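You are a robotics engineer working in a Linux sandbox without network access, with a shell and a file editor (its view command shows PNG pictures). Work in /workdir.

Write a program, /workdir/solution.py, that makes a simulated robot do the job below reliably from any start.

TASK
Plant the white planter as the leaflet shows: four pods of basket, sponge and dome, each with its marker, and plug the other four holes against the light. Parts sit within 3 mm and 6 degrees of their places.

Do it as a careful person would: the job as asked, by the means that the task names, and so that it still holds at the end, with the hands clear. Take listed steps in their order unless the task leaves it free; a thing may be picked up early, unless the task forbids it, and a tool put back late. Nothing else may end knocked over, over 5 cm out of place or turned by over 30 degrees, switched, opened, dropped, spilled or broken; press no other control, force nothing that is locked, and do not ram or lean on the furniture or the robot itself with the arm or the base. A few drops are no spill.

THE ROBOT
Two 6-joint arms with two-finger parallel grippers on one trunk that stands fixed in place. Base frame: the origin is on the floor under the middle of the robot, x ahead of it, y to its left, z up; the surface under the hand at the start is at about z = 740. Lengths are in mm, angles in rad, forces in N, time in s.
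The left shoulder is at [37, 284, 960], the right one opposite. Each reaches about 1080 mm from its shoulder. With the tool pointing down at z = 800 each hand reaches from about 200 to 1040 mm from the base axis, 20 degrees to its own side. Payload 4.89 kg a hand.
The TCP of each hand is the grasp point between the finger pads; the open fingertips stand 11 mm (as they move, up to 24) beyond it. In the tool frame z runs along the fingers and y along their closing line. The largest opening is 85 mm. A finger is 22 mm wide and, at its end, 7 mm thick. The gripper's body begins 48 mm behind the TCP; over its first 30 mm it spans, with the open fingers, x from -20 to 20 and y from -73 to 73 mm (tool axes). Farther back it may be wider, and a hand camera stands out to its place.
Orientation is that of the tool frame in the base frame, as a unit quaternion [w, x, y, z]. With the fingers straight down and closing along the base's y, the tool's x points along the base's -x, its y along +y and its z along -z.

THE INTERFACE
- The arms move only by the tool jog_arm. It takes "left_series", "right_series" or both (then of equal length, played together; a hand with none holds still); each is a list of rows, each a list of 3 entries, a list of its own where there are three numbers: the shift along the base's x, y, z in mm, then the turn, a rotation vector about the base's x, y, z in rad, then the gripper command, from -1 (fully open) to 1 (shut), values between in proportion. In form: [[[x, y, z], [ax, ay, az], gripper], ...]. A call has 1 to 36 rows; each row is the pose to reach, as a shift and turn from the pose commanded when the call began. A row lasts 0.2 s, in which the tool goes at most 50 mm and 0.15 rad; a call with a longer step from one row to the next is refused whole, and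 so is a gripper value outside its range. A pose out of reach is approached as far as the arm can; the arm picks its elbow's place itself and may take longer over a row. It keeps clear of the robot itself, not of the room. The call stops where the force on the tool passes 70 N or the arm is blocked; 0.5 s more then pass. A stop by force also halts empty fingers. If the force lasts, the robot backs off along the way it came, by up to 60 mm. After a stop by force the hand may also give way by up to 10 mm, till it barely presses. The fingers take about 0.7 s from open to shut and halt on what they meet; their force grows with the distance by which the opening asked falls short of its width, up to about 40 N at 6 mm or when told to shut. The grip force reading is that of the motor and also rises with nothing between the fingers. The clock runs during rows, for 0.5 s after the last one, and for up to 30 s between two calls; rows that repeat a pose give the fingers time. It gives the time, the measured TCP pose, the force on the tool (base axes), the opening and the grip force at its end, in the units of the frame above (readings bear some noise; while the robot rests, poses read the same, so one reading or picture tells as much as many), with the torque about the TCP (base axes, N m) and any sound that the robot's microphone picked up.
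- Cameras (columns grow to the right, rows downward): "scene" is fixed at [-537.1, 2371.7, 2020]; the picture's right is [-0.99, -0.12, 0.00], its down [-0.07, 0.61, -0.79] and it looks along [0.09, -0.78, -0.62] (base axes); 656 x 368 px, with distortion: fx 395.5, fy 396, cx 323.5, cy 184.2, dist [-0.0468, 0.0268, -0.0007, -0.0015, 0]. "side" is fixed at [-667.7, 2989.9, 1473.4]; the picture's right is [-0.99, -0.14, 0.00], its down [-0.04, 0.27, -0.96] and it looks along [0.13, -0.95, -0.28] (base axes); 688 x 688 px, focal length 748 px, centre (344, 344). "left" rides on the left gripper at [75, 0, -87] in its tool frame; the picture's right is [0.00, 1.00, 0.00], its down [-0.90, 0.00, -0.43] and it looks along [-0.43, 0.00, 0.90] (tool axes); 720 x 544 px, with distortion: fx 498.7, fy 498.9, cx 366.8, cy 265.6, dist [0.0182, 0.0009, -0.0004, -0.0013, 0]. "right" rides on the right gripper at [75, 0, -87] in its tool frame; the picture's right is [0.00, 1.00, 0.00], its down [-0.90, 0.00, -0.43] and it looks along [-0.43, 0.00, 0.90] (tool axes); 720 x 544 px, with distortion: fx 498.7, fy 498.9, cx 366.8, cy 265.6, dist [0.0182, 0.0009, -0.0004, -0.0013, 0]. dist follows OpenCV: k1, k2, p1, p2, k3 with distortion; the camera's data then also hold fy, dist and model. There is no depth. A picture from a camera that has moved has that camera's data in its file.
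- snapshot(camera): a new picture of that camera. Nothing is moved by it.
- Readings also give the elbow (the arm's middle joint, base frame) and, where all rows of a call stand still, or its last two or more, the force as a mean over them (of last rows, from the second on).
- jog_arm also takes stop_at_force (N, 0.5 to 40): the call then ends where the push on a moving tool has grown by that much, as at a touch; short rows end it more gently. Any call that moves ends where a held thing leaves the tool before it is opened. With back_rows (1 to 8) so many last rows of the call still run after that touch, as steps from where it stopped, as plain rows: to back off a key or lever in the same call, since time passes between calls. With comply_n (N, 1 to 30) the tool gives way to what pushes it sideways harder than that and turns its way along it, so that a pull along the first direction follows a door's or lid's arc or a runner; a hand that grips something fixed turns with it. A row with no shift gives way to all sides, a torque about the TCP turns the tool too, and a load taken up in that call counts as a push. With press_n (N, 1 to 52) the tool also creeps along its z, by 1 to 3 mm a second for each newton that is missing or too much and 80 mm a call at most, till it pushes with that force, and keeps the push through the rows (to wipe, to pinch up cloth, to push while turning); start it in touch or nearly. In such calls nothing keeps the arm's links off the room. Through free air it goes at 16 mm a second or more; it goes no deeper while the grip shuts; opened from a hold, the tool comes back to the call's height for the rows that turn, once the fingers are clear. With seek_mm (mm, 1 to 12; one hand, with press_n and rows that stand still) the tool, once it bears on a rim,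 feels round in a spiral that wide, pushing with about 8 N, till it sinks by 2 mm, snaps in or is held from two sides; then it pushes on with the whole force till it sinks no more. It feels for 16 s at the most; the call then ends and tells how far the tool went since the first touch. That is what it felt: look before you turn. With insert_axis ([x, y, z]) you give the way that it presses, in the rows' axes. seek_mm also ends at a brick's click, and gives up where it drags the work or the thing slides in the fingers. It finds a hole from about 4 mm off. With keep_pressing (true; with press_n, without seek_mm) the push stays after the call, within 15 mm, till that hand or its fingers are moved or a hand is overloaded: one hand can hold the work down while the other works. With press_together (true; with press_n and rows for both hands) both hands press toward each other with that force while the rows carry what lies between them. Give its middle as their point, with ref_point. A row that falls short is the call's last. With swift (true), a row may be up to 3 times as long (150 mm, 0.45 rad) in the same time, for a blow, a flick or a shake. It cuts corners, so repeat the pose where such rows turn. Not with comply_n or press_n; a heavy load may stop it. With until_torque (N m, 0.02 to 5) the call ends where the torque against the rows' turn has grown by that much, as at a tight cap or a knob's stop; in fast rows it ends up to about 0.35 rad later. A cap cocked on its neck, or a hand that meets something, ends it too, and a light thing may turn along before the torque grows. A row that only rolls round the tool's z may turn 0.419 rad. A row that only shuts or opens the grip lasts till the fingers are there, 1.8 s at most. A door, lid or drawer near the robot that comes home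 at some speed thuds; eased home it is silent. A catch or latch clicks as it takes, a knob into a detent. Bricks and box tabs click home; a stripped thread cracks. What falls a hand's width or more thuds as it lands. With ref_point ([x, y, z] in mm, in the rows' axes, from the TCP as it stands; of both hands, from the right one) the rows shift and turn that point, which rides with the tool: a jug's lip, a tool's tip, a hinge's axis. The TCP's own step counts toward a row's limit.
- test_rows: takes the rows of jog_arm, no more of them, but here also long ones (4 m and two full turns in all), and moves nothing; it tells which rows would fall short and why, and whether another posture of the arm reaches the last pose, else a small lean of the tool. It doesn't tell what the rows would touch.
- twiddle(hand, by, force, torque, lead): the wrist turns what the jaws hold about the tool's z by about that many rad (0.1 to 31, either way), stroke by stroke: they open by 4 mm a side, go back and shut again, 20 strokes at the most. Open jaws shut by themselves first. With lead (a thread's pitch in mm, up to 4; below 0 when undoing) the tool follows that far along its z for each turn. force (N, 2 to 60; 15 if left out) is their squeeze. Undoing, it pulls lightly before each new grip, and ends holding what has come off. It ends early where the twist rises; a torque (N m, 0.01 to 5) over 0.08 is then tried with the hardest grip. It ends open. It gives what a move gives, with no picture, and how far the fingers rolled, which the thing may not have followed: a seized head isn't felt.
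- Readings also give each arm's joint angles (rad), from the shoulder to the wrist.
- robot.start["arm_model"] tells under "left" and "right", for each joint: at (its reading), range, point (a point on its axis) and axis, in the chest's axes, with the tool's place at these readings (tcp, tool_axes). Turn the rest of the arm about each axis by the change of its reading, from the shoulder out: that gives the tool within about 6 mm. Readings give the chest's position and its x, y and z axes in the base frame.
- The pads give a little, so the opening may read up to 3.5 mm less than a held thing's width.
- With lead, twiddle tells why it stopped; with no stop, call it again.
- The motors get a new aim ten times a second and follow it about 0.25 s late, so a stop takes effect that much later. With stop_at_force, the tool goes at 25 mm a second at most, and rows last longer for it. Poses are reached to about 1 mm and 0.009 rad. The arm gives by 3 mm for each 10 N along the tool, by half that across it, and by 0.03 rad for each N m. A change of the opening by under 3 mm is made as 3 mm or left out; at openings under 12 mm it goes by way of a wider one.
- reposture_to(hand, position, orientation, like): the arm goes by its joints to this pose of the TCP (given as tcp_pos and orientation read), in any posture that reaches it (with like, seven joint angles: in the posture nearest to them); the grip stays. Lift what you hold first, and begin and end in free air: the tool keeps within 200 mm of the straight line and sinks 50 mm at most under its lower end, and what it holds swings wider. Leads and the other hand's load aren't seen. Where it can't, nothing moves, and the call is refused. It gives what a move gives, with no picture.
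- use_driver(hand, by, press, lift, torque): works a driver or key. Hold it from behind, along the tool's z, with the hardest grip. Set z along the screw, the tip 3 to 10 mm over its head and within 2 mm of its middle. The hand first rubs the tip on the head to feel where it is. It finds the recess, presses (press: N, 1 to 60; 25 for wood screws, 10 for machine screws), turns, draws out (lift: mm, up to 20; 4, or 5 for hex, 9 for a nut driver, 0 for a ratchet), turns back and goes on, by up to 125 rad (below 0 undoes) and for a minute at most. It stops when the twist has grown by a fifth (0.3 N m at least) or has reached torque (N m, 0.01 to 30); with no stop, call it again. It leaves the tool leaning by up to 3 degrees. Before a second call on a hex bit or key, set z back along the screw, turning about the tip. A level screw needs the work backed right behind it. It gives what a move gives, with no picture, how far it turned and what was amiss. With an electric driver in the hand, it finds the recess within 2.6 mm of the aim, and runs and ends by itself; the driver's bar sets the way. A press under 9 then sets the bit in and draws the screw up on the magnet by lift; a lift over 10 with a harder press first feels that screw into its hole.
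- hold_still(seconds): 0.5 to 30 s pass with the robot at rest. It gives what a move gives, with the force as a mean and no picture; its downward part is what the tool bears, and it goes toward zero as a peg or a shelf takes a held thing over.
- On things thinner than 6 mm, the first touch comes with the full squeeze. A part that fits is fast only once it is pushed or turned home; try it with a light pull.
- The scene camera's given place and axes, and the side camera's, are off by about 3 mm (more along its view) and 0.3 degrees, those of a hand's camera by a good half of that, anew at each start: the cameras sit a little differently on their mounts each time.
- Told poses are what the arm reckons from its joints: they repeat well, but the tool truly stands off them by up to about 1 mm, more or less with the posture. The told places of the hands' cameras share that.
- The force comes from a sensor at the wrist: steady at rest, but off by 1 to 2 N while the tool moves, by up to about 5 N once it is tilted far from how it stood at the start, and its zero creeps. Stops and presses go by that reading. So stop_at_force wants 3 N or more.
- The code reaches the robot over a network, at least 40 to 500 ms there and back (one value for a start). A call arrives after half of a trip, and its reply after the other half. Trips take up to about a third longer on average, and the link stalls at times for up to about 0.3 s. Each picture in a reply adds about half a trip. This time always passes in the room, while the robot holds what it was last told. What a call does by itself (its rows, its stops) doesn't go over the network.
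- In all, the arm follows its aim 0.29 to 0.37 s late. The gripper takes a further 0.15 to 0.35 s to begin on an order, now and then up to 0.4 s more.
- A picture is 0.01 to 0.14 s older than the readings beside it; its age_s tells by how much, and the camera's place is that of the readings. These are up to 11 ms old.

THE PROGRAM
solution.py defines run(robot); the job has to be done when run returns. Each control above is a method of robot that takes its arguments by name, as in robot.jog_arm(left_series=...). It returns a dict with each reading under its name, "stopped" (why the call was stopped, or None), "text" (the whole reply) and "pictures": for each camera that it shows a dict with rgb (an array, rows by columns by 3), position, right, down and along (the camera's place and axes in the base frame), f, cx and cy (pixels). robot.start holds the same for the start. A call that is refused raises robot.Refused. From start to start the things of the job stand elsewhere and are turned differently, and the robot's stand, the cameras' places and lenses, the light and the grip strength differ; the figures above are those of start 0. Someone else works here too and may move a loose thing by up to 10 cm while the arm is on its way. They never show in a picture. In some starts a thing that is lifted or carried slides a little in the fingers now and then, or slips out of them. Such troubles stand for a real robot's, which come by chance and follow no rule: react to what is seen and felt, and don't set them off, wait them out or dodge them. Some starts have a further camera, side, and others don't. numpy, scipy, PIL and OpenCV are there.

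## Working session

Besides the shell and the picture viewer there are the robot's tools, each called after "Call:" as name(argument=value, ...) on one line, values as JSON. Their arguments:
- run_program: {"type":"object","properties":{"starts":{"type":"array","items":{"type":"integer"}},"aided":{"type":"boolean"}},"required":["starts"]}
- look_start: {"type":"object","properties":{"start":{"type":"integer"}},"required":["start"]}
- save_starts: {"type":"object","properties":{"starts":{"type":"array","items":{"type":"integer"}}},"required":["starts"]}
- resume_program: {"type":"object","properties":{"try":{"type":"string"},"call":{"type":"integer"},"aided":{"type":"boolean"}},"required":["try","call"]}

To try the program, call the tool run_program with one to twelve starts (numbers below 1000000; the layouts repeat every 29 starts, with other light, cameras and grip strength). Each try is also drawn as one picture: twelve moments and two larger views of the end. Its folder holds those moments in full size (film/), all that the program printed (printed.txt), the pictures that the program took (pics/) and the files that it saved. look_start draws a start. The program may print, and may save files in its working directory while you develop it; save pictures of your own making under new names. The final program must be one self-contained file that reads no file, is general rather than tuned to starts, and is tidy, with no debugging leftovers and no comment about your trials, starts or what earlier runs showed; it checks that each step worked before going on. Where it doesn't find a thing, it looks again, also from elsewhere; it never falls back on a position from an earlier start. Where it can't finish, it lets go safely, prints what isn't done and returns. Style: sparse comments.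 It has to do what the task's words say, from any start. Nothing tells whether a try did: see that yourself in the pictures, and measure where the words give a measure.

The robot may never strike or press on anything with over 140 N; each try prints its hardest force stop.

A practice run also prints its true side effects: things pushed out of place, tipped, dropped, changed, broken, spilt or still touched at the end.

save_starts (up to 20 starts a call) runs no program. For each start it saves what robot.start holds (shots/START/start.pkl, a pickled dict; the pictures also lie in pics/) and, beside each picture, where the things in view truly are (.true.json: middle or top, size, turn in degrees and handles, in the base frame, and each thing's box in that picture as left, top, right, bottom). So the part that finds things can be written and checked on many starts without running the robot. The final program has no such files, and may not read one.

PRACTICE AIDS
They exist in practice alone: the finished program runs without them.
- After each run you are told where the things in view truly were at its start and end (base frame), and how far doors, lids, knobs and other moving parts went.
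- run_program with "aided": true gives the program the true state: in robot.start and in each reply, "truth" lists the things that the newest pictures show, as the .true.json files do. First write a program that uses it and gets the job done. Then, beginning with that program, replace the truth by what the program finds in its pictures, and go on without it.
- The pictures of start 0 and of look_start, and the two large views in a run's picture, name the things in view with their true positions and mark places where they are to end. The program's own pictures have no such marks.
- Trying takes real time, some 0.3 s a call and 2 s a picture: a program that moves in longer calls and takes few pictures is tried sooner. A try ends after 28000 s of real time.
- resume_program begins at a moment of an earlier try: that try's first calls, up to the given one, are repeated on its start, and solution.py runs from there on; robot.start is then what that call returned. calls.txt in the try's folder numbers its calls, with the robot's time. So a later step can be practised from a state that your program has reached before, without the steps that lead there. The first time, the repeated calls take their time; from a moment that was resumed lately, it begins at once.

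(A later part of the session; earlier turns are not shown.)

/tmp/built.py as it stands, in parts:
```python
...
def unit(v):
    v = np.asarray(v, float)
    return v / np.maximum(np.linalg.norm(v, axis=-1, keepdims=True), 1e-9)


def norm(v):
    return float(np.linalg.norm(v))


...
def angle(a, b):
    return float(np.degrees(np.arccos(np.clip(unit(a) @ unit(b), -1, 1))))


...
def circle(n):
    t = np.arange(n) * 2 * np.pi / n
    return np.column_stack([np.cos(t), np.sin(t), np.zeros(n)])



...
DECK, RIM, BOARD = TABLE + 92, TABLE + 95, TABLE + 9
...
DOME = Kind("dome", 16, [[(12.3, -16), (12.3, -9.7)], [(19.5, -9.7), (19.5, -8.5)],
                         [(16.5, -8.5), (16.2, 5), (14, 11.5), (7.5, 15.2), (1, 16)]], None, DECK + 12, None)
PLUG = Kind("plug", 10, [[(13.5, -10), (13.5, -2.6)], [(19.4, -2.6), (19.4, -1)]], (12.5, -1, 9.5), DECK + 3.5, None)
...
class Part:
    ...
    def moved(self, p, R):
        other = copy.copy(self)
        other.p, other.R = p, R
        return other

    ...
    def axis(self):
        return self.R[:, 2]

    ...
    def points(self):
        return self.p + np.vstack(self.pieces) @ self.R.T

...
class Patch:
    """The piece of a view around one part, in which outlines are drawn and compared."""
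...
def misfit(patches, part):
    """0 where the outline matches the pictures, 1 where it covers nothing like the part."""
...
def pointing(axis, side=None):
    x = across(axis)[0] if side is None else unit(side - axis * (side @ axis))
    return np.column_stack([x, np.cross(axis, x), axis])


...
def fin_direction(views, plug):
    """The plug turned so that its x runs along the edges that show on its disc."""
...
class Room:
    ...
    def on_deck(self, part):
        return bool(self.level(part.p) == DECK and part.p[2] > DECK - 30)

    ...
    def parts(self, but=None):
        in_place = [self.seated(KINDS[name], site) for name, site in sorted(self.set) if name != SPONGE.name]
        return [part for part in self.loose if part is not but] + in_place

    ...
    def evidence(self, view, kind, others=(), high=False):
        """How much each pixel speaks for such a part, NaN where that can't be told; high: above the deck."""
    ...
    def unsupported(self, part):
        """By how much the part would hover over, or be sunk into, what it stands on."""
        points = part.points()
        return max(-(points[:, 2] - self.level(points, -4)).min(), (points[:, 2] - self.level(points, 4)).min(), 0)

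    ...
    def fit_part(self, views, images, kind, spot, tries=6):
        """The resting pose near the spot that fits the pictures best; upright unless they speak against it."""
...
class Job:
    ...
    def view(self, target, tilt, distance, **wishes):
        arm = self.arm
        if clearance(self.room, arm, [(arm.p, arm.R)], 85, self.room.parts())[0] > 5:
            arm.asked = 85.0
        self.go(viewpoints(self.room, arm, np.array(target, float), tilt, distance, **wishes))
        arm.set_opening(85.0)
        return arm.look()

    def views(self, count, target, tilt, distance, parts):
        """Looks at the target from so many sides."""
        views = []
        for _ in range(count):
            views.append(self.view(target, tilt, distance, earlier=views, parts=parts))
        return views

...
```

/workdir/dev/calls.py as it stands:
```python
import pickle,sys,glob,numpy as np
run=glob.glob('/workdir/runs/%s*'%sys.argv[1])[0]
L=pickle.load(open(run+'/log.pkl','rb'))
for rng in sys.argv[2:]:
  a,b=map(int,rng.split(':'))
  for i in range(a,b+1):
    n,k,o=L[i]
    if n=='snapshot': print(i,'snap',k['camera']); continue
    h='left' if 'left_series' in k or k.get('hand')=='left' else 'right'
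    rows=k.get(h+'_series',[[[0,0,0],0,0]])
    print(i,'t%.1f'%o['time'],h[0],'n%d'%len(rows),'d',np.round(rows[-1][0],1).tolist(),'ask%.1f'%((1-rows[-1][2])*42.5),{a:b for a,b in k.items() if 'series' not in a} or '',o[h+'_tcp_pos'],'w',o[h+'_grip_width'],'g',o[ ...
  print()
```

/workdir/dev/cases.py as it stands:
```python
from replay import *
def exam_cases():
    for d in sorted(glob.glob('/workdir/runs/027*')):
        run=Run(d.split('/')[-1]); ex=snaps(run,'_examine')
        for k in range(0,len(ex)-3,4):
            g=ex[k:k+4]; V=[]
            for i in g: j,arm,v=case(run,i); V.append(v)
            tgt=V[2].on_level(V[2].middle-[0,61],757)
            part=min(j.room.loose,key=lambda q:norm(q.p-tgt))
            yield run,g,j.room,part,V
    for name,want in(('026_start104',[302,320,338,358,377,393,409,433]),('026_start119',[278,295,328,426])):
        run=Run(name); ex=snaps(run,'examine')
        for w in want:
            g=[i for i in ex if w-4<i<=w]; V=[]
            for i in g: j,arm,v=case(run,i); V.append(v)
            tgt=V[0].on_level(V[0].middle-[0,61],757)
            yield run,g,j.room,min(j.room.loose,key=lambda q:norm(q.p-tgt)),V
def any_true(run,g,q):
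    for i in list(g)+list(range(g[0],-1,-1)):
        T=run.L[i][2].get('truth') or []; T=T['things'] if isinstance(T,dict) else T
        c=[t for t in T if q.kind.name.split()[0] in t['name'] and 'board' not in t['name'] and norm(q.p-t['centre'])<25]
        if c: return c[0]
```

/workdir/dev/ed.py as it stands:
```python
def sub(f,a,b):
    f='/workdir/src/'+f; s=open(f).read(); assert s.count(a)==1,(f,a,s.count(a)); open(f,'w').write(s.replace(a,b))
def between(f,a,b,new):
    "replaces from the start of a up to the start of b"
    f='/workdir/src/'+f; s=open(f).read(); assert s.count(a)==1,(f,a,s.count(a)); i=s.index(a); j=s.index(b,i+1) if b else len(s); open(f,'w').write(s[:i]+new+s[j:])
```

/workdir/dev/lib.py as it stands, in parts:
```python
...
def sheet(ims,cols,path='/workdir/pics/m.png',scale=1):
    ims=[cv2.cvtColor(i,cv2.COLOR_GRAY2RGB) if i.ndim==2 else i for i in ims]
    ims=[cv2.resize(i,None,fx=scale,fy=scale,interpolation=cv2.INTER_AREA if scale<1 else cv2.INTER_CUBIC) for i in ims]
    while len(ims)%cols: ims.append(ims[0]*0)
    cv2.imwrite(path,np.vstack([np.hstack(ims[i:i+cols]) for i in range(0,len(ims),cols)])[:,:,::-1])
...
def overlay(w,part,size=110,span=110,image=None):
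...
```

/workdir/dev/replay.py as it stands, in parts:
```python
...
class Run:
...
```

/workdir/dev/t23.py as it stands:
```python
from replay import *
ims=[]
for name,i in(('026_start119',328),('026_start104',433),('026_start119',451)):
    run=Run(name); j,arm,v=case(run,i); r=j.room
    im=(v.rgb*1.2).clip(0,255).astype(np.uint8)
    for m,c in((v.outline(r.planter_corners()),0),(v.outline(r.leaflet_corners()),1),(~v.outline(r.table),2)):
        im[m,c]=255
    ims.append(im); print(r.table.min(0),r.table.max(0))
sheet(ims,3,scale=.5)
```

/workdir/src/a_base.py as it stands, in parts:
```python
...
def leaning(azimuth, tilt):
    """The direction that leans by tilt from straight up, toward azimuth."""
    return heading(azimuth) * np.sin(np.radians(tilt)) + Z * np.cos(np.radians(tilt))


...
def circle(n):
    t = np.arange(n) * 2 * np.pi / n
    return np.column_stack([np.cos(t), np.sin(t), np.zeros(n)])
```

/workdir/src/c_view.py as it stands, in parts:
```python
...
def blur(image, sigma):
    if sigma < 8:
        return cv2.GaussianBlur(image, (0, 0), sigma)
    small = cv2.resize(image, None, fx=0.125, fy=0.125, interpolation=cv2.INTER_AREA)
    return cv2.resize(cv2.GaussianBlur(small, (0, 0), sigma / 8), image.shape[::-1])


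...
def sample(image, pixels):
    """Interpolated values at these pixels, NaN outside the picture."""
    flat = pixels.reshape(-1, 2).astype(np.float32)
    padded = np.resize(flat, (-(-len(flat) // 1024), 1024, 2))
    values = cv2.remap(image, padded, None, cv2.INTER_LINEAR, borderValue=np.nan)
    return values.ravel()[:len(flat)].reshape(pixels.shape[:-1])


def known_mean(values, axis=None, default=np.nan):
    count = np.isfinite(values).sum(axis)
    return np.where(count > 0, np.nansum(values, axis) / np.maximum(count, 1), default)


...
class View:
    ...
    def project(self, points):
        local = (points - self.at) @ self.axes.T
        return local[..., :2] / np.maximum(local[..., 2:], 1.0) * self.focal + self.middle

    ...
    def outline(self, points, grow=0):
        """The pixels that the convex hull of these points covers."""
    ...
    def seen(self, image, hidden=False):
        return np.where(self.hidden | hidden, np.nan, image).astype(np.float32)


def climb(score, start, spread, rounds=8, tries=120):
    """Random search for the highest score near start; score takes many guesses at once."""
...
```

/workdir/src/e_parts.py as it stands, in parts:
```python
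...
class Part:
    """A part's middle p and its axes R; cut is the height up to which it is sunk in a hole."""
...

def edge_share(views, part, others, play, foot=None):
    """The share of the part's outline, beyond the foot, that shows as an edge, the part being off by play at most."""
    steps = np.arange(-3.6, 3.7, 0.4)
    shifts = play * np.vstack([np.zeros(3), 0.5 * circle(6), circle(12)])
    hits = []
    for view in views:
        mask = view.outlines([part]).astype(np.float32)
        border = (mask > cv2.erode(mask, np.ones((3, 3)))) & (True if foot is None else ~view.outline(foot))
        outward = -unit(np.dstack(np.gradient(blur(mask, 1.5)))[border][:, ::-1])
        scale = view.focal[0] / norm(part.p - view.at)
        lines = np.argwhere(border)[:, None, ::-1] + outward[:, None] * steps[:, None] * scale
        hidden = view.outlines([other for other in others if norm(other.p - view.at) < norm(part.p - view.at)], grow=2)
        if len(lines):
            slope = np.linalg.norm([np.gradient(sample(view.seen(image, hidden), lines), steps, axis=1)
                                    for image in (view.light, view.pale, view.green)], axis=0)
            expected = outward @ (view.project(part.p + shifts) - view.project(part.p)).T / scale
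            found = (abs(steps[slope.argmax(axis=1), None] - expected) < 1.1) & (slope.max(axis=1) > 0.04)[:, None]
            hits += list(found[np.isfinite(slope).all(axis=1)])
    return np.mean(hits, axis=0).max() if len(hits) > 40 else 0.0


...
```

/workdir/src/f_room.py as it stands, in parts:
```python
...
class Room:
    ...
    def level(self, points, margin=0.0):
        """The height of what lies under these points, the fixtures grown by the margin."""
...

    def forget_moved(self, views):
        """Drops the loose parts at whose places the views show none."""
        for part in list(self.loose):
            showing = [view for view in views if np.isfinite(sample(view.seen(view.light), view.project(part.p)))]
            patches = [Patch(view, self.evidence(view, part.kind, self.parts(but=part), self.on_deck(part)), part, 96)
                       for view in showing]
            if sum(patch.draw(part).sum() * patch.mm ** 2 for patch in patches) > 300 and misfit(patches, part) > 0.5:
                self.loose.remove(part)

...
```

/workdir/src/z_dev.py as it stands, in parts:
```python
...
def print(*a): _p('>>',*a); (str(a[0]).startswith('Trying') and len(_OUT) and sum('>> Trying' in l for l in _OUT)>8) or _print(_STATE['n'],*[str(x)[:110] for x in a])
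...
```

View /workdir/pics/m.png

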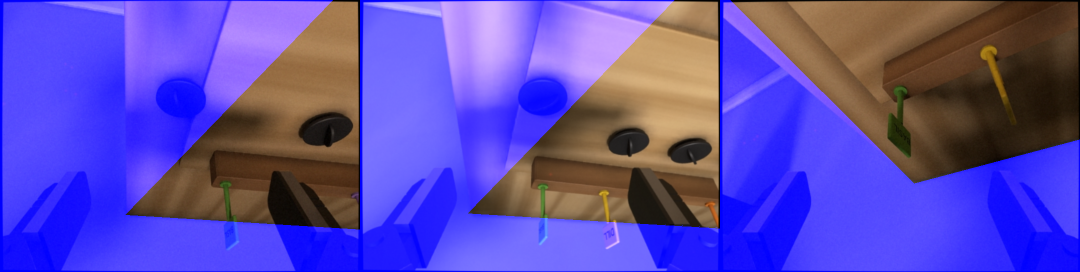

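```bash
cd /workdir/dev && python - <<'EOF'
from ed import *
between('c_view.py','    def outline(self, points, grow=0):','    def seen(self','''    def outline(self, points, grow=0):
        """The pixels that the convex hull of these points covers, as far as it lies before the camera."""
        mask = np.zeros(self.hidden.shape, np.uint8)
        depth = (points - self.at) @ self.axes[2] - 25
        front, back = depth > 0, depth <= 0
        if not front.any():
            return mask > 0
        share = (depth[front, None] / (depth[front, None] - depth[back]))[..., None]
        cuts = (1 - share) * points[front, None] + share * points[back]
        hull = cv2.convexHull(self.project(np.vstack([points[front], *cuts])).round().astype(np.int32))
        cv2.fillConvexPoly(mask, hull, 1)
        if grow:
            cv2.polylines(mask, [hull], True, 1, 2 * grow)
        return mask > 0

    def outlines(self, parts, grow=0):
        mask = np.zeros(self.hidden.shape, bool)
        for part in parts:
            for piece in part.pieces:
                mask |= self.outline(part.p + piece @ part.R.T, grow)
        return mask

''')
EOF
python t23.py; cat > t24.py <<'EOF'
from cases import *
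RIMS={'dome':(19.5,-9.1),'plug':(19.4,-1.8)}
def slopes(view,width):
    d=[np.gradient(blur(im,width)) for im in (view.light,view.pale)]
    xx=sum(g[1]**2 for g in d); yy=sum(g[0]**2 for g in d); xy=sum(g[0]*g[1] for g in d)
    z=(xx-yy)+2j*xy; m=np.sqrt(abs(z))*width
    z=z/np.maximum(abs(z),1e-9)*np.sqrt(np.minimum(m/0.06,1))
    return view.seen(z.real),view.seen(z.imag)
def ring_score(views,fields,centres,axes,radius):
    u=unit(np.cross(axes,[0.3,0.9,0.1])); w=np.cross(axes,u); C=circle(40)
    P=centres[:,None]+radius*(C[:,0,None]*u[:,None]+C[:,1,None]*w[:,None])
    out=[]
    for v,(a,b) in zip(views,fields):
        px=v.project(P); t=np.roll(px,1,1)-np.roll(px,-1,1); t=(t[...,0]+1j*t[...,1])**2; L=np.sqrt(abs(t)); t=-t/np.maximum(abs(t),1e-9)
        out.append((sample(a,px)*t.real+sample(b,px)*t.imag)*L/L.mean(1,keepdims=True))
    return known_mean(np.array(out),(0,2),0)
def sphere(n):
    k=np.arange(n)+.5; z=1-2*k/n; r=np.sqrt(1-z*z); return np.column_stack([r*np.cos(2.39996*k),r*np.sin(2.39996*k),z])
ims=[]
for run,g,room,part,V in exam_cases():
    V=V[:3]
    I=[room.evidence(v,part.kind,room.parts(but=part),room.on_deck(part)) for v in V]
    t=any_true(run,g,part); t0=time.time()
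    f=room.fit_part(V,I,part.kind,part.p); t1=time.time()
    r,h=RIMS[part.kind.name]
    F=[[slopes(v,w) for v in V] for w in(3.5,1.2)]
    A=sphere(700); off=np.vstack([np.zeros(3),2.5*sphere(8)])
    s=np.array([ring_score(V,F[0],f.p+o+h*A,A,r) for o in off]); best=s.max(0); which=s.argmax(0)
    pick=[]
    for k in np.argsort(-best):
        if len(pick)<5 and all(A[k]@A[m]<.9 for m in pick): pick.append(k)
    res=[]
    fine=[Patch(v,im,f,128) for v,im in zip(V,I)]
    for k in pick:
        x=np.r_[f.p+off[which[k]]+h*A[k],A[k]*20]
        for FF,sp in zip(F,(1.5,.6)):
            x,sc=climb(lambda G:ring_score(V,FF,G[:,:3],unit(G[:,3:]),r),x,[sp]*6,rounds=4,tries=80)
        a=unit(x[3:]); q=f.moved(x[:3]-h*a,pointing(a))
        if q.kind is PLUG: q=fin_direction(V,q)
        res.append((sc,misfit(fine,q),q))
    res.sort(key=lambda e:-e[0]+e[1])
    print(run.dir[-3:],g[-1],part.kind.name,'true',t and t['tilt'],'sil t%.0f m%.2f s%.2f'%(f.tilt,f.misfit,ring_score(V,F[1],(f.p+h*f.axis)[None],f.axis[None],r)[0]),'|',' | '.join('t%3.0f s%.2f m%.2f d%.1f'%(q.tilt,sc,m,norm(q.p-t['centre'])) for sc,m,q in res[:3]),'%.1fs %.1fs'%(t1-t0,time.time()-t1))
    f=res[0][2]
    if f.tilt>10 or (t and t['tilt']>1):
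        for v in V[:2]: v.rgb=v.rgb*1.4; ims.append(overlay(v,f,140,64))
sheet(ims,10)
EOF
python t24.py
```

```text
[ 498. -602.  740.] [1238.  606.  740.]
[ 494. -598.  740.] [1238.  610.  740.]
[ 498. -602.  740.] [1238.  606.  740.]
103 46 plug true 5 sil t0 m0.08 s0.95 | t  6 s0.99 m0.08 d0.7 | t  5 s0.99 m0.08 d0.7 | t  6 s0.99 m0.08 d0.6 0.3s 0.3s
103 56 dome true 0 sil t0 m0.16 s0.92 | t  3 s0.93 m0.17 d0.9 | t 14 s0.81 m0.23 d3.5 | t151 s0.77 m0.25 d7.8 0.3s 0.3s
103 66 dome true 7 sil t0 m0.12 s0.84 | t  8 s0.92 m0.10 d0.7 | t  9 s0.92 m0.10 d0.8 | t147 s0.82 m0.15 d8.1 0.3s 0.3s
105 47 plug true 25 sil t26 m0.13 s0.90 | t 26 s0.98 m0.13 d0.5 | t 23 s0.98 m0.14 d0.6 | t155 s0.98 m0.18 d3.5 0.3s 0.3s
105 56 dome true 0 sil t0 m0.14 s0.89 | t  2 s0.90 m0.16 d0.7 | t146 s0.87 m0.19 d7.5 | t 43 s0.87 m0.27 d8.8 0.3s 0.3s
105 66 dome true 27 sil t26 m0.07 s0.87 | t 27 s0.93 m0.08 d1.0 | t161 s0.81 m0.12 d5.6 | t159 s0.81 m0.13 d4.6 0.3s 0.3s
106 46 dome true 7 sil t0 m0.13 s0.83 | t  5 s0.91 m0.10 d1.3 | t148 s0.88 m0.14 d6.7 | t147 s0.88 m0.14 d6.6 0.3s 0.3s
106 54 dome true 102 sil t98 m0.08 s0.41 | t132 s0.72 m0.20 d6.2 | t139 s0.67 m0.21 d6.1 | t 46 s0.72 m0.27 d11.8 0.3s 0.3s
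107 47 dome true 38 sil t171 m0.10 s0.65 | t 36 s0.90 m0.05 d1.0 | t137 s0.84 m0.12 d8.1 | t150 s0.80 m0.14 d8.7 0.3s 0.3s
111 46 plug true 26 sil t26 m0.11 s0.95 | t 25 s0.99 m0.12 d1.2 | t155 s0.99 m0.12 d3.6 | t 26 s0.99 m0.13 d0.9 0.3s 0.3s
111 56 dome true 0 sil t0 m0.11 s0.90 | t  3 s0.92 m0.12 d1.5 | t147 s0.82 m0.17 d8.2 | t 41 s0.80 m0.27 d9.4 0.3s 0.3s
111 66 dome true 29 sil t130 m0.13 s0.35 | t 29 s0.95 m0.09 d1.5 | t164 s0.74 m0.12 d4.7 | t164 s0.71 m0.12 d4.3 0.3s 0.3s
114 47 plug true 31 sil t145 m0.14 s0.77 | t 31 s0.99 m0.13 d1.2 | t 28 s0.99 m0.13 d1.3 | t151 s0.99 m0.14 d3.3 0.3s 0.3s
114 56 dome true 37 sil t37 m0.07 s0.77 | t 37 s0.85 m0.08 d1.9 | t152 s0.77 m0.18 d7.7 | t155 s0.76 m0.17 d7.6 0.3s 0.3s
120 47 dome true 36 sil t114 m0.14 s0.39 | t 35 s0.83 m0.05 d0.4 | t160 s0.71 m0.14 d5.7 | t145 s0.70 m0.17 d7.1 0.3s 0.3s
120 56 dome true 26 sil t25 m0.05 s0.90 | t 27 s0.94 m0.06 d1.0 | t158 s0.79 m0.13 d7.2 | t144 s0.79 m0.14 d7.9 0.3s 0.3s
124 48 plug true 0 sil t0 m0.18 s0.98 | t  1 s0.99 m0.19 d0.9 | t  4 s0.99 m0.19 d1.0 | t176 s0.99 m0.19 d3.2 0.3s 0.3s
104 302 dome true 180 sil t178 m0.12 s0.98 | t179 s0.99 m0.12 d0.5 | t124 s0.82 m0.18 d5.7 | t145 s0.83 m0.20 d6.7 0.2s 0.2s
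104 320 dome true 110 sil t100 m0.18 s0.23 | t 55 s0.82 m0.16 d3.6 | t155 s0.67 m0.17 d7.7 | t 61 s0.72 m0.28 d6.1 0.2s 0.2s
104 338 dome true 110 sil t51 m0.13 s0.43 | t131 s0.71 m0.16 d6.3 | t140 s0.67 m0.17 d7.7 | t150 s0.54 m0.15 d5.9 0.2s 0.2s
104 358 dome true 110 sil t42 m0.18 s0.04 | t137 s0.72 m0.20 d8.6 | t155 s0.65 m0.17 d6.9 | t 74 s0.64 m0.17 d1.2 0.2s 0.2s
104 377 dome true 104 sil t97 m0.10 s0.43 | t104 s0.78 m0.13 d1.2 | t 76 s0.65 m0.14 d0.6 | t 46 s0.72 m0.22 d9.9 0.2s 0.2s
104 393 dome true 104 sil t97 m0.11 s0.42 | t136 s0.72 m0.18 d7.4 | t 76 s0.65 m0.15 d1.5 | t 51 s0.70 m0.23 d9.2 0.2s 0.2s
104 409 dome true 0 sil t0 m0.11 s0.87 | t  3 s0.90 m0.12 d1.2 | t  5 s0.89 m0.13 d1.4 | t139 s0.88 m0.18 d8.1 0.2s 0.2s
104 433 plug true 0 sil t0 m0.17 s0.98 | t  2 s0.99 m0.18 d0.5 | t178 s0.99 m0.20 d3.9 | t178 s0.99 m0.20 d3.9 0.2s 0.2s
119 278 dome true 110 sil t112 m0.06 s0.67 | t109 s0.78 m0.08 d1.5 | t 38 s0.81 m0.19 d6.4 | t139 s0.73 m0.15 d7.3 0.2s 0.2s
119 295 dome true 0 sil t0 m0.12 s0.86 | t  2 s0.87 m0.12 d0.6 | t144 s0.83 m0.18 d7.9 | t 11 s0.84 m0.21 d4.1 0.2s 0.2s
119 328 plug true 5 sil t0 m0.23 s0.80 | t  7 s0.97 m0.22 d1.3 | t175 s0.97 m0.23 d2.2 | t173 s0.97 m0.23 d2.5 0.2s 0.2s
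119 426 plug true 5 sil t0 m0.18 s0.85 | t  4 s0.99 m0.13 d1.3 | t177 s0.99 m0.15 d2.2 | t176 s0.98 m0.16 d2.1 0.2s 0.2s
```

View /workdir/pics/m.png

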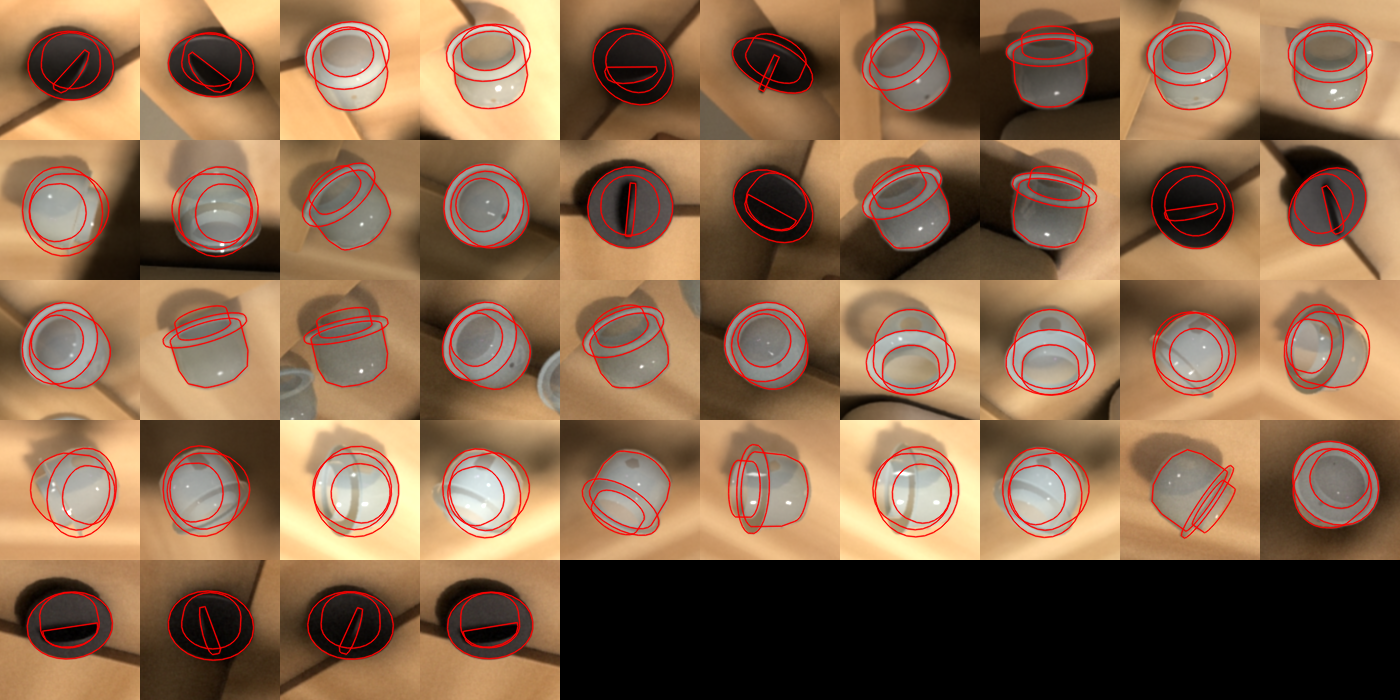

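```bash
cd /workdir/dev && cat > t25.py <<'EOF'
from cases import *
import pickle,os
RIMS={'dome':[(19.5,-9.1,1),(12.3,-16,.35),(16.5,-8.5,.0)],'plug':[(19.4,-1.8,1)]}
W=[float(x) for x in sys.argv[1:]]
RIMS['dome']=[(19.5,-9.1,1),(12.3,-16,W[0]),(16.5,-8.5,W[1])]
def slopes(view,width):
    z=0
    for im in (view.light,view.pale):
        d,r=np.gradient(blur(im,width)); z=z+(r+1j*d)**2
    m=np.sqrt(abs(z))*width
    z=z/np.maximum(abs(z),1e-9)*np.sqrt(np.minimum(m/W[2],1))
    return view.seen(z.real),view.seen(z.imag)
def ring_score(views,fields,centres,axes,rims):
    u=unit(np.cross(axes,[0.3,0.9,0.1])); w=np.cross(axes,u); C=circle(32); tot=0
    for radius,h,wt in rims:
        if not wt: continue
        P=(centres+h*axes)[:,None]+radius*(C[:,0,None]*u[:,None]+C[:,1,None]*w[:,None])
        out=[]
        for v,(a,b) in zip(views,fields):
            px=v.project(P); t=np.roll(px,1,1)-np.roll(px,-1,1); t=(t[...,0]+1j*t[...,1])**2; L=np.sqrt(abs(t)); t=-t/np.maximum(abs(t),1e-9)
            out.append((sample(a,px)*t.real+sample(b,px)*t.imag)*L/L.mean(1,keepdims=True))
        tot=tot+wt*known_mean(np.array(out),(0,2),0)
    return tot/sum(r[2] for r in rims)
def sphere(n):
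    k=np.arange(n)+.5; z=1-2*k/n; r=np.sqrt(1-z*z); return np.column_stack([r*np.cos(2.39996*k),r*np.sin(2.39996*k),z])
ims=[]
for run,g,room,part,V in exam_cases():
    V=V[:3]
    if part.kind is not DOME: continue
    I=[room.evidence(v,part.kind,room.parts(but=part),room.on_deck(part)) for v in V]
    t=any_true(run,g,part); t0=time.time()
    f=room.fit_part(V,I,part.kind,part.p); t1=time.time()
    rims=RIMS[part.kind.name]
    F=[[slopes(v,w) for v in V] for w in(2.2,1.2)]
    A=sphere(900); off=np.vstack([np.zeros(3),2*sphere(8),4*sphere(20)])
    s=np.array([ring_score(V,F[0],f.p+o+0*A,A,rims) for o in off]); best=s.max(0); which=s.argmax(0)
    pick=[]
    for k in np.argsort(-best):
        if len(pick)<14 and all(A[k]@A[m]<.92 for m in pick): pick.append(k)
    res=[]
    fine=[Patch(v,im,f,128) for v,im in zip(V,I)]
    for n,k in enumerate(pick):
        x=np.r_[f.p+off[which[k]],A[k]*20]
        for FF,sp in zip(F,(1.,.5)):
            x,sc=climb(lambda G:ring_score(V,FF,G[:,:3],unit(G[:,3:]),rims),x,[sp]*6,rounds=3,tries=80)
        a=unit(x[3:]); q=f.moved(x[:3],pointing(a))
        res.append((sc,misfit(fine,q),q,n,room.unsupported(q)))
    res.sort(key=lambda e:-e[0]+2*e[1]+.03*max(e[4]-1.5,0))
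    b=res[0]; o=[e for e in res if angle(e[2].axis,b[2].axis)>15][0]
    val=lambda e:e[0]-2*e[1]-.03*max(e[4]-1.5,0)
    print(run.dir[-3:],g[-1],'true',t and t['tilt'],'|',' | '.join('#%d t%3.0f s%.2f m%.2f u%.1f d%.1f'%(n,q.tilt,sc,m,u,norm(q.p-t['centre'])) for sc,m,q,n,u in (b,o)),'margin %.2f %.1fs'%(val(b)-val(o),time.time()-t1))
    f=res[0][2]
    if t and t['tilt']>60:
        for v in V[:2]: v.rgb=v.rgb*1.4; ims.append(overlay(v,f,160,60))
sheet(ims,8)
EOF
python t25.py .4 0 .06; python t25.py .4 .4 .04 | cut -c1-130
```

```text
103 56 true 0 | #0 t  3 s0.85 m0.17 u0.8 d1.0 | #2 t 18 s0.69 m0.23 u4.9 d3.2 margin 0.39 0.7s
103 66 true 7 | #0 t  9 s0.84 m0.11 u1.2 d1.0 | #7 t 39 s0.63 m0.21 u1.0 d5.6 margin 0.40 0.7s
105 56 true 0 | #0 t  2 s0.82 m0.16 u0.7 d0.7 | #4 t 31 s0.67 m0.23 u1.2 d7.2 margin 0.30 0.7s
105 66 true 27 | #0 t 28 s0.82 m0.08 u0.5 d1.2 | #6 t 24 s0.65 m0.13 u0.0 d5.6 margin 0.28 0.7s
106 46 true 7 | #0 t  8 s0.85 m0.11 u1.4 d0.9 | #1 t158 s0.67 m0.18 u4.7 d5.0 margin 0.42 0.7s
106 54 true 102 | #7 t132 s0.64 m0.20 u3.0 d5.5 | #9 t145 s0.54 m0.21 u2.4 d4.3 margin 0.11 0.7s
107 47 true 38 | #0 t 37 s0.78 m0.05 u0.0 d1.1 | #10 t167 s0.63 m0.11 u2.0 d5.7 margin 0.29 0.7s
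111 56 true 0 | #0 t  3 s0.83 m0.12 u0.0 d1.3 | #1 t 29 s0.65 m0.21 u0.8 d5.8 margin 0.37 1.5s
111 66 true 29 | #0 t 29 s0.81 m0.08 u0.9 d1.2 | #2 t 15 s0.64 m0.13 u0.9 d5.6 margin 0.27 0.7s
114 56 true 37 | #0 t 37 s0.75 m0.08 u1.2 d1.2 | #3 t173 s0.59 m0.15 u1.3 d6.0 margin 0.30 0.7s
120 47 true 36 | #0 t 35 s0.74 m0.06 u0.0 d0.8 | #4 t174 s0.59 m0.14 u0.0 d4.4 margin 0.32 0.7s
120 56 true 26 | #0 t 27 s0.84 m0.07 u0.3 d0.8 | #1 t 32 s0.72 m0.14 u0.4 d4.7 margin 0.27 0.7s
104 302 true 180 | #0 t180 s0.93 m0.13 u0.6 d0.8 | #4 t111 s0.62 m0.16 u0.0 d3.2 margin 0.37 0.8s
104 320 true 110 | #1 t110 s0.79 m0.13 u0.0 d1.3 | #0 t 58 s0.71 m0.16 u5.0 d3.0 margin 0.25 0.8s
104 338 true 110 | #9 t111 s0.64 m0.08 u0.3 d1.1 | #0 t130 s0.60 m0.16 u4.4 d7.1 margin 0.29 0.8s
104 358 true 110 | #0 t111 s0.74 m0.14 u1.1 d1.9 | #1 t 75 s0.63 m0.17 u6.1 d2.0 margin 0.33 0.8s
104 377 true 104 | #0 t104 s0.74 m0.12 u0.2 d0.9 | #2 t150 s0.58 m0.16 u3.0 d4.4 margin 0.29 0.8s
104 393 true 104 | #1 t105 s0.71 m0.12 u0.9 d1.7 | #0 t150 s0.57 m0.16 u3.7 d4.9 margin 0.29 0.8s
104 409 true 0 | #1 t  5 s0.77 m0.17 u0.5 d2.3 | #2 t 44 s0.70 m0.24 u1.3 d7.1 margin 0.21 0.8s
119 278 true 110 | #1 t116 s0.76 m0.10 u0.7 d2.7 | #0 t 35 s0.71 m0.18 u0.6 d6.2 margin 0.21 0.8s
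119 295 true 0 | #0 t  1 s0.81 m0.13 u1.0 d1.2 | #3 t144 s0.66 m0.19 u6.8 d6.2 margin 0.45 0.8s
103 56 true 0 | #0 t  3 s0.83 m0.16 u0.5 d0.7 | #2 t 12 s0.75 m0.22 u4.2 d2.7 margin 0.29 1.6s
103 66 true 7 | #0 t  7 s0.85 m0.10 u0.0 d0.6 | #9 t 38 s0.66 m0.20 u1.1 d5.3 margin 0.39 1.7s
105 56 true 0 | #0 t  3 s0.82 m0.15 u0.4 d0.7 | #7 t 39 s0.64 m0.22 u1.3 d5.4 margin 0.31 1.6s
105 66 true 27 | #0 t 27 s0.81 m0.08 u0.1 d1.2 | #5 t169 s0.64 m0.12 u1.3 d4.2 margin 0.25 1.6s
106 46 true 7 | #0 t  5 s0.85 m0.10 u0.4 d0.4 | #1 t152 s0.67 m0.18 u4.5 d4.9 margin 0.43 1.5s
106 54 true 102 | #13 t101 s0.63 m0.10 u0.1 d0.6 | #0 t143 s0.69 m0.18 u3.8 d5.1 margin 0.18 1.6s
107 47 true 38 | #0 t 37 s0.80 m0.05 u0.0 d0.9 | #9 t 43 s0.70 m0.15 u0.0 d3.0 margin 0.31 1.6s
111 56 true 0 | #0 t  3 s0.84 m0.12 u0.0 d1.5 | #6 t 39 s0.67 m0.21 u0.2 d5.5 margin 0.34 1.6s
111 66 true 29 | #0 t 29 s0.82 m0.08 u0.8 d1.2 | #2 t 15 s0.64 m0.12 u0.4 d5.0 margin 0.26 1.7s
114 56 true 37 | #0 t 37 s0.78 m0.08 u1.1 d1.1 | #1 t 22 s0.64 m0.15 u1.2 d5.0 margin 0.28 1.7s
120 47 true 36 | #0 t 36 s0.74 m0.06 u0.0 d0.9 | #13 t172 s0.58 m0.14 u0.0 d4.4 margin 0.32 1.6s
120 56 true 26 | #0 t 27 s0.83 m0.06 u0.2 d0.7 | #1 t 31 s0.74 m0.13 u0.1 d4.6 margin 0.24 1.6s
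104 302 true 180 | #0 t179 s0.83 m0.14 u0.4 d0.8 | #11 t109 s0.61 m0.15 u1.0 d3.4 margin 0.24 1.1s
104 320 true 110 | #2 t111 s0.78 m0.13 u0.3 d1.3 | #7 t131 s0.61 m0.16 u0.1 d2.0 margin 0.23 0.7s
104 338 true 110 | #0 t132 s0.62 m0.15 u3.7 d6.1 | #12 t 45 s0.43 m0.15 u1.3 d3.0 margin 0.13 0.7s
104 358 true 110 | #5 t111 s0.74 m0.13 u0.7 d1.4 | #3 t 55 s0.57 m0.19 u1.6 d4.4 margin 0.31 0.7s
104 377 true 104 | #3 t104 s0.73 m0.11 u0.0 d0.8 | #0 t151 s0.59 m0.16 u2.8 d4.2 margin 0.28 0.7s
104 393 true 104 | #4 t105 s0.70 m0.12 u1.1 d1.6 | #2 t 75 s0.64 m0.15 u5.9 d1.6 margin 0.26 0.7s
104 409 true 0 | #0 t  3 s0.79 m0.11 u0.1 d1.0 | #1 t 42 s0.71 m0.24 u1.0 d7.1 margin 0.33 0.7s
119 278 true 110 | #1 t117 s0.78 m0.10 u0.5 d2.7 | #2 t 45 s0.58 m0.13 u1.1 d4.6 margin 0.25 0.6s
119 295 true 0 | #0 t  3 s0.78 m0.12 u0.6 d0.2 | #1 t 18 s0.71 m0.23 u5.5 d2.7 margin 0.40 0.7s
```

View /workdir/pics/m.png

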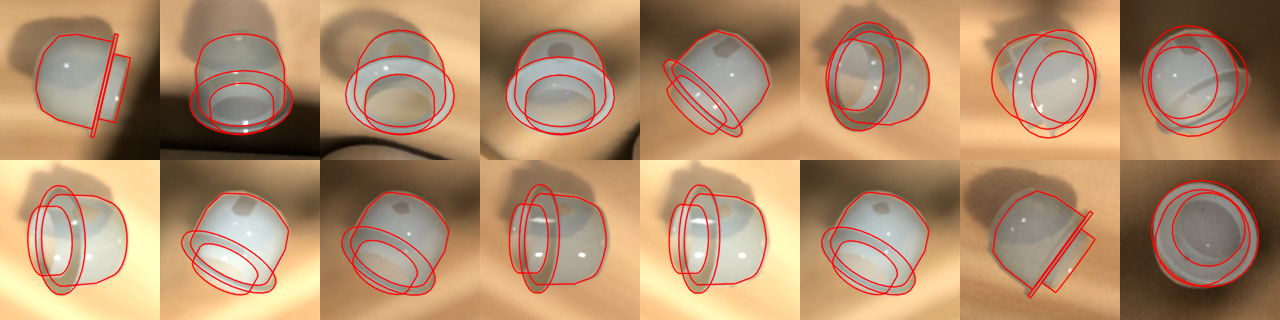

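```bash
cd /workdir/dev && python - <<'EOF'
from ed import *
sub('a_base.py','''    return np.column_stack([np.cos(t), np.sin(t), np.zeros(n)])
''','''    return np.column_stack([np.cos(t), np.sin(t), np.zeros(n)])


def sphere(n):
    """Directions spread evenly, from straight up to straight down."""
    return np.array([leaning(137.508 * k, np.degrees(np.arccos(1 - (2 * k + 1) / n))) for k in range(n)])
''')
sub('e_parts.py','''def edge_share(views''','''class Rims:
    """Tells how well the circular rims of a dome or a plug lie on the edges in some views."""

    def __init__(self, views, kind):
        self.views, self.kind = views, kind
        self.edges = {width: [self.edge_field(view, width) for view in views] for width in (2.2, 1.2)}

    @staticmethod
    def edge_field(view, width):
        """Each pixel's edge strength and doubled direction, as the two parts of a complex number."""
        slopes = [np.gradient(blur(image, width)) for image in (view.light, view.pale)]
        doubled = sum((right + 1j * down) ** 2 for down, right in slopes) + 1e-12
        doubled *= np.sqrt(np.minimum(np.sqrt(abs(doubled)) * width / 0.05, 1)) / abs(doubled)
        return view.seen(doubled.real), view.seen(doubled.imag)

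    def ring(self, middles, axes, radius, width):
        u = unit(np.cross(axes, [0.3, 0.9, 0.1]))
        points = middles[:, None] + radius * circle(32)[:, :2] @ np.stack([u, np.cross(axes, u)], axis=1)
        scores = []
        for view, (real, imaginary) in zip(self.views, self.edges[width]):
            pixels = view.project(points)
            chords = (np.roll(pixels, 1, axis=1) - np.roll(pixels, -1, axis=1)) @ [1, 1j] + 1e-6
            normals = -chords ** 2 / abs(chords) / abs(chords).mean(axis=1, keepdims=True)
            scores.append(known_mean(sample(real, pixels) * normals.real + sample(imaginary, pixels) * normals.imag,
                                     1, 0.3))
        return np.array(scores)

    def score(self, guesses, width=1.2):
        """For many guesses at once, each the part's middle followed by 20 times its axis."""
        middles, axes = guesses[:, :3], unit(guesses[:, 3:])
        (spigot, foot), (flange, low), (_, high) = self.kind.profile[0][0], *self.kind.profile[1]
        below = self.ring(middles + foot * axes, axes, spigot, width)
        if self.kind is PLUG:
            below = np.where([((view.at - middles) * axes).sum(axis=1) < 0 for view in self.views], below, 0.4)
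        return (0.7 * self.ring(middles + (low + high) / 2 * axes, axes, flange, width) + 0.3 * below).mean(axis=0)

    def refined(self, part):
        guess = np.r_[part.p, 20 * part.axis]
        for width in (2.2, 1.2):
            guess, _ = climb(lambda guesses: self.score(guesses, width), guess, [0.45 * width] * 6, rounds=4, tries=80)
        part = part.moved(guess[:3], pointing(unit(guess[3:])))
        return fin_direction(self.views, part) if self.kind is PLUG else part


def edge_share(views''')
sub('f_room.py','''    def forget_moved(self, views):''','''    def rim_guesses(self, rims, spots, axes, count):
        """The most promising poses, unlike each other, among those with these middles and axes."""
        guesses = np.column_stack([np.repeat(spots, len(axes), axis=0), np.tile(20 * axes, (len(spots), 1))])
        radii, heights = np.vstack(rims.kind.profile).T
        upward = guesses[:, 5:] / 20
        lowest = guesses[:, 2] + (heights * upward - radii * np.sqrt(1 - upward ** 2)).min(axis=1)
        sunk = 9 * (self.level(guesses[:, :3]) == DECK)
        guesses = guesses[(lowest > self.level(guesses[:, :3], -18) - 3 - sunk)
                          & (lowest < self.level(guesses[:, :3], 18) + 6)]
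        scores = np.concatenate([rims.score(some, 2.2) for some in np.array_split(guesses, len(guesses) // 4000 + 1)])
        guesses = guesses[np.argsort(-scores)]
        for _ in range(count):
            if len(guesses):
                yield Part(rims.kind, guesses[0, :3], pointing(guesses[0, 3:] / 20))
                guesses = guesses[np.linalg.norm(guesses - guesses[0], axis=1) > 8]

    def fit_rims(self, views, images, part):
        """The outline of a dome or a plug is nearly round and leaves its axis in doubt; its rims settle that."""
        rims, patches = Rims(views, part.kind), [Patch(view, image, part, 128) for view, image in zip(views, images)]
        spots = part.p + np.vstack([np.zeros(3), 2 * sphere(8), 4 * sphere(20)])
        fits = [rims.refined(guess) for guess in (part, *self.rim_guesses(rims, spots, sphere(900), 20))]

        def cost(fit):
            fit.misfit = misfit(patches, fit)
            sunk = 8 * self.on_deck(fit)
            return (2 * fit.misfit - rims.score(np.r_[fit.p, 20 * fit.axis][None])[0]
                    + 0.03 * max(self.unsupported(fit) - 1.5 - sunk, 0))
        best = min(fits, key=cost)
        return part if part.tilt < 0.01 and best.tilt < 4.5 and norm(best.p - part.p) < 3 else best

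    def forget_moved(self, views):''')
EOF
cat > t22.py <<'EOF'
from cases import *
ims=[]
for run,g,room,part,V in exam_cases():
    I=[room.evidence(v,part.kind,room.parts(but=part),room.on_deck(part)) for v in V]
    t=any_true(run,g,part); o=[]; t0=time.time()
    for n in range(2,len(V)+1):
        f=room.fit_rims(V[:n],I[:n],room.fit_part(V[:n],I[:n],part.kind,part.p))
        o.append('t%3.0f az%4.0f m%.2f d%.1f'%(f.tilt,np.degrees(np.arctan2(f.axis[1],f.axis[0])),f.misfit,norm(f.p-t['centre']) if t else -1))
    print(run.dir[-3:],g[-1],part.kind.name,'true',t and t['tilt'],'|',' | '.join(o),'%.0fs'%(time.time()-t0))
EOF
python t22.py
```

```text
103 46 plug true 5 | t  5 az 175 m0.08 d0.7 | t  5 az 164 m0.08 d0.9 | t  5 az-173 m0.08 d0.7 3s
103 56 dome true 0 | t  0 az   0 m0.20 d0.5 | t  0 az   0 m0.16 d0.4 | t  0 az   0 m0.15 d0.4 4s
103 66 dome true 7 | t  8 az  99 m0.11 d0.6 | t  8 az  96 m0.10 d0.6 | t  9 az  99 m0.10 d0.9 3s
105 47 plug true 25 | t 23 az 177 m0.14 d1.0 | t 24 az 178 m0.13 d0.6 | t 26 az 180 m0.15 d1.0 3s
105 56 dome true 0 | t  0 az   0 m0.18 d0.4 | t  0 az   0 m0.14 d0.3 | t  0 az   0 m0.12 d0.5 4s
105 66 dome true 27 | t 28 az  87 m0.08 d1.4 | t 28 az  86 m0.08 d1.2 | t 28 az  85 m0.09 d1.2 3s
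106 46 dome true 7 | t  9 az  95 m0.14 d0.6 | t  5 az  99 m0.10 d0.5 | t  9 az  96 m0.09 d0.6 4s
106 54 dome true 102 | t101 az -98 m0.09 d1.6 | t101 az -98 m0.10 d1.0 | t102 az -98 m0.10 d1.2 3s
107 47 dome true 38 | t 38 az  88 m0.05 d1.3 | t 38 az  88 m0.06 d1.6 | t 38 az  91 m0.08 d1.2 3s
111 46 plug true 26 | t 25 az 176 m0.14 d1.0 | t 25 az 176 m0.12 d1.1 | t 25 az 174 m0.14 d1.3 4s
111 56 dome true 0 | t  0 az   0 m0.14 d1.1 | t  0 az   0 m0.11 d1.3 | t  0 az   0 m0.10 d1.2 4s
111 66 dome true 29 | t 30 az  95 m0.08 d0.9 | t 30 az  96 m0.08 d1.1 | t 29 az  95 m0.07 d1.1 3s
114 47 plug true 31 | t 31 az 180 m0.14 d1.0 | t 30 az 179 m0.13 d1.0 | t 29 az 179 m0.16 d1.2 3s
114 56 dome true 37 | t 38 az  88 m0.08 d1.1 | t 38 az  88 m0.08 d1.2 | t 37 az  88 m0.09 d1.2 4s
120 47 dome true 36 | t 35 az  61 m0.06 d0.7 | t 35 az  61 m0.05 d0.9 | t 36 az  61 m0.07 d0.5 3s
120 56 dome true 26 | t 28 az  88 m0.06 d0.7 | t 27 az  88 m0.07 d0.7 | t 28 az  90 m0.08 d0.5 4s
124 48 plug true 0 | t  0 az   0 m0.23 d0.2 | t  0 az   0 m0.18 d0.1 | t  0 az   0 m0.18 d0.1 4s
104 302 dome true 180 | t179 az-153 m0.13 d0.8 1s
104 320 dome true 110 | t110 az  93 m0.13 d1.3 1s
104 338 dome true 110 | t110 az 110 m0.10 d1.2 1s
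104 358 dome true 110 | t111 az 112 m0.14 d1.8 1s
104 377 dome true 104 | t105 az 112 m0.11 d0.9 1s
104 393 dome true 104 | t105 az 112 m0.12 d1.5 1s
104 409 dome true 0 | t  0 az   0 m0.11 d0.3 1s
104 433 plug true 0 | t  0 az   0 m0.17 d0.7 1s
119 278 dome true 110 | t110 az-100 m0.07 d1.3 1s
119 295 dome true 0 | t  0 az   0 m0.12 d0.8 1s
119 328 plug true 5 | t  6 az 150 m0.21 d1.5 1s
119 426 plug true 5 | t  0 az   0 m0.18 d1.5 1s
```

```bash
cd /workdir && python dev/calls.py 026_start104 306:313 | cut -c1-170; python dev/calls.py 026_start104 397:403 | cut -c1-170;  python dev/calls.py 026_start119 283:290 | cut -c1-170; cd dev; python - <<'EOF'
from replay import *
rows=[]
for name in ['026_start104','026_start119']:
    run=Run(name); w=85; a0=85
    for n,k,o in run.L[1:]:
        if n!='jog_arm': continue
        arm='left' if 'left_series' in k else 'right'
        a=42.5*(1-k[arm+'_series'][-1][2]); 
        if arm=='right' and abs(a-a0)>.01 and o['right_gripper_force']<.3 and a<80: rows.append('%.1f>%.1f:%.1f'%(w,a,o['right_grip_width']))
        if arm=='right': w=o['right_grip_width']; a0=a
print(' '.join(rows))
EOF
```

```text
306 t693.4 r n4 d [10.1, 1.5, -16.9] ask54.0  [594.1, -147.2, 795.8] w 54.0 g 0.0 F [-1.8, 1.9, -0.5]  
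307 t695.7 r n7 d [11.0, 1.3, -17.2] ask54.0 {'stop_at_force': 5} [605.5, -145.5, 778.5] w 54.0 g 0.1 F [-2.1, 1.7, 0.1]  
308 t697.3 r n2 d [0.0, 0.0, 0.0] ask37.5  [605.4, -145.5, 778.4] w 38.4 g 0.8 F [-2.4, 2.0, -0.2]  
309 t698.9 r n2 d [0.0, 0.0, 0.0] ask34.4  [605.4, -145.5, 778.6] w 36.8 g 6.5 F [-2.5, 1.8, 0.0]  
310 t701.8 r n11 d [0.0, 0.0, 55.0] ask34.4  [605.2, -145.8, 833.3] w 36.8 g 6.5 F [-1.9, 1.6, -1.3]  
311 t706.5 r n19 d [-35.7, 106.1, -35.1] ask34.4  [569.4, -40.0, 798.4] w 36.8 g 7.0 F [0.5, 1.6, 0.0]  
312 t708.3 r n5 d [-5.6, 16.7, -5.5] ask34.4  [564.2, -22.8, 793.6] w 36.8 g 7.0 F [0.7, 0.5, -0.2]  
313 t711.0 r n10 d [-0.2, -0.1, -26.8] ask34.4 {'stop_at_force': 4} [564.2, -22.8, 767.6] w 36.8 g 6.9 F [-0.5, 1.4, 2.7]  

397 t893.2 r n4 d [5.3, -10.8, -16.1] ask54.0  [557.5, 14.2, 785.7] w 54.4 g 0.2 F [-3.1, 0.3, -1.1]  
398 t895.4 r n7 d [5.4, -10.6, -15.9] ask54.0 {'stop_at_force': 5} [563.5, 3.4, 769.8] w 54.4 g 0.0 F [-2.8, 0.4, -1.2]  
399 t896.9 r n2 d [0.0, 0.0, 0.0] ask37.5  [563.5, 3.4, 769.8] w 38.0 g 1.8 F [-2.7, 0.3, -1.1]  
400 t899.9 r n11 d [0.0, 0.0, 55.0] ask37.5  [563.2, 3.4, 824.7] w 38.0 g 1.6 F [-3.4, -0.1, -1.8]  
401 t904.8 r n20 d [0.8, -17.1, -36.2] ask37.5  [563.7, -13.4, 788.7] w 38.0 g 1.1 F [-0.3, 1.3, -0.2]  
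402 t907.5 r n10 d [0.3, -0.3, -26.1] ask37.5 {'stop_at_force': 4} [564.5, -14.1, 762.6] w 38.0 g 1.2 F [0.1, 1.6, -0.6]  
403 t909.3 r n2 d [0.0, 0.0, 0.0] ask52.0  [564.4, -14.1, 762.6] w 51.6 g 0.0 F [-0.6, 1.3, 0.0]  

283 t688.6 r n4 d [2.0, 11.5, -16.9] ask54.0  [568.3, -128.7, 791.0] w 54.0 g 0.1 F [0.2, -0.5, -2.4]  
284 t690.9 r n7 d [0.9, 10.5, -16.8] ask54.0 {'stop_at_force': 5} [568.5, -118.3, 774.6] w 54.0 g 0.2 F [0.1, -0.9, -2.3]  
285 t692.6 r n2 d [0.0, 0.0, 0.0] ask37.5  [568.5, -118.3, 774.6] w 38.5 g 0.6 F [0.0, -0.9, -2.3]  
286 t694.4 r n2 d [0.0, 0.0, 0.0] ask34.4  [568.5, -118.3, 774.7] w 37.2 g 5.3 F [-0.2, -0.8, -1.9]  
287 t697.6 r n11 d [0.0, 0.0, 55.0] ask34.4  [569.0, -118.6, 829.2] w 37.2 g 6.1 F [-0.3, 0.1, -3.0]  
288 t702.3 r n18 d [-9.5, -16.5, -40.8] ask34.4  [560.0, -135.0, 788.4] w 37.2 g 5.3 F [-1.1, 2.6, -0.2]  
289 t705.2 r n10 d [-0.7, 0.1, -25.8] ask34.4 {'stop_at_force': 4} [559.0, -134.9, 762.5] w 37.2 g 5.1 F [-0.9, 2.3, -0.2]  
290 t706.9 r n2 d [0.0, 0.0, 0.0] ask51.2  [559.0, -134.9, 762.5] w 51.5 g 0.0 F [-0.6, 3.2, -0.3]  

85.2>32.4:32.0 85.2>32.5:32.8 32.8>32.8:32.8 33.6>41.6:41.2 85.2>32.4:32.4 32.4>32.4:32.4 33.2>41.6:42.0 84.8>32.4:32.4 32.4>32.4:32.4 33.2>41.6:42.0 84.8>54.0:54.0 36.8>50.8:51.2 85.2>32.4:32.4 32.4>32.4:32.4 32.4>42.4:42.4 85.2>54.0:54.4 38.0>52.0:51.6 85.2>54.5:54.4 85.2>24.0:24.4 2.4>16.0:16.0 85.2>24.0:24.4 2.4>16.0:16.0 84.8>14.0:13.6 2.4>16.0:16.0 84.8>24.0:24.0 85.2>24.0:24.4 2.4>16.0:16.0 84.8>24.0:24.0 2.8>16.0:16.0 84.8>24.0:23.6 2.8>16.0:16.0 85.2>24.0:24.4 2.8>16.0:16.0 85.2>24.0:24.4 2.8>16.0:16.0 85.2>32.4:32.8 32.8>32.8:32.8 33.5>41.6:41.2 85.2>32.4:32.0 85.2>32.5:32.8 32.8>32.8:32.8 33.5>41.6:41.2 85.2>32.4:32.8 32.8>32.8:32.8 33.5>41.6:41.5 84.8>54.0:54.0 37.2>51.2:51.5 85.2>32.4:32.8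 32.8>32.8:32.8 33.5>41.6:41.5 85.2>54.5:54.5 54.5>35.0:35.2 35.2>45.2:45.2 85.2>24.0:24.0 2.5>16.0:16.0 85.2>24.0:23.5 2.5>16.0:16.0 84.8>24.0:24.0 2.5>16.0:16.0 85.2>54.5:54.5 54.5>35.0:35.2 35.2>45.2:45.2 85.2>24.0:24.5 2.5>16.0:16.0 85.2>24.0:24.5 2.8>16.0:16.0 85.2>24.0:23.5 85.2>24.0:24.5 4.8>16.0:16.0 85.2>24.0:24.5 2.8>16.0:16.0 85.2>24.0:24.5 2.8>16.0:16.0
```

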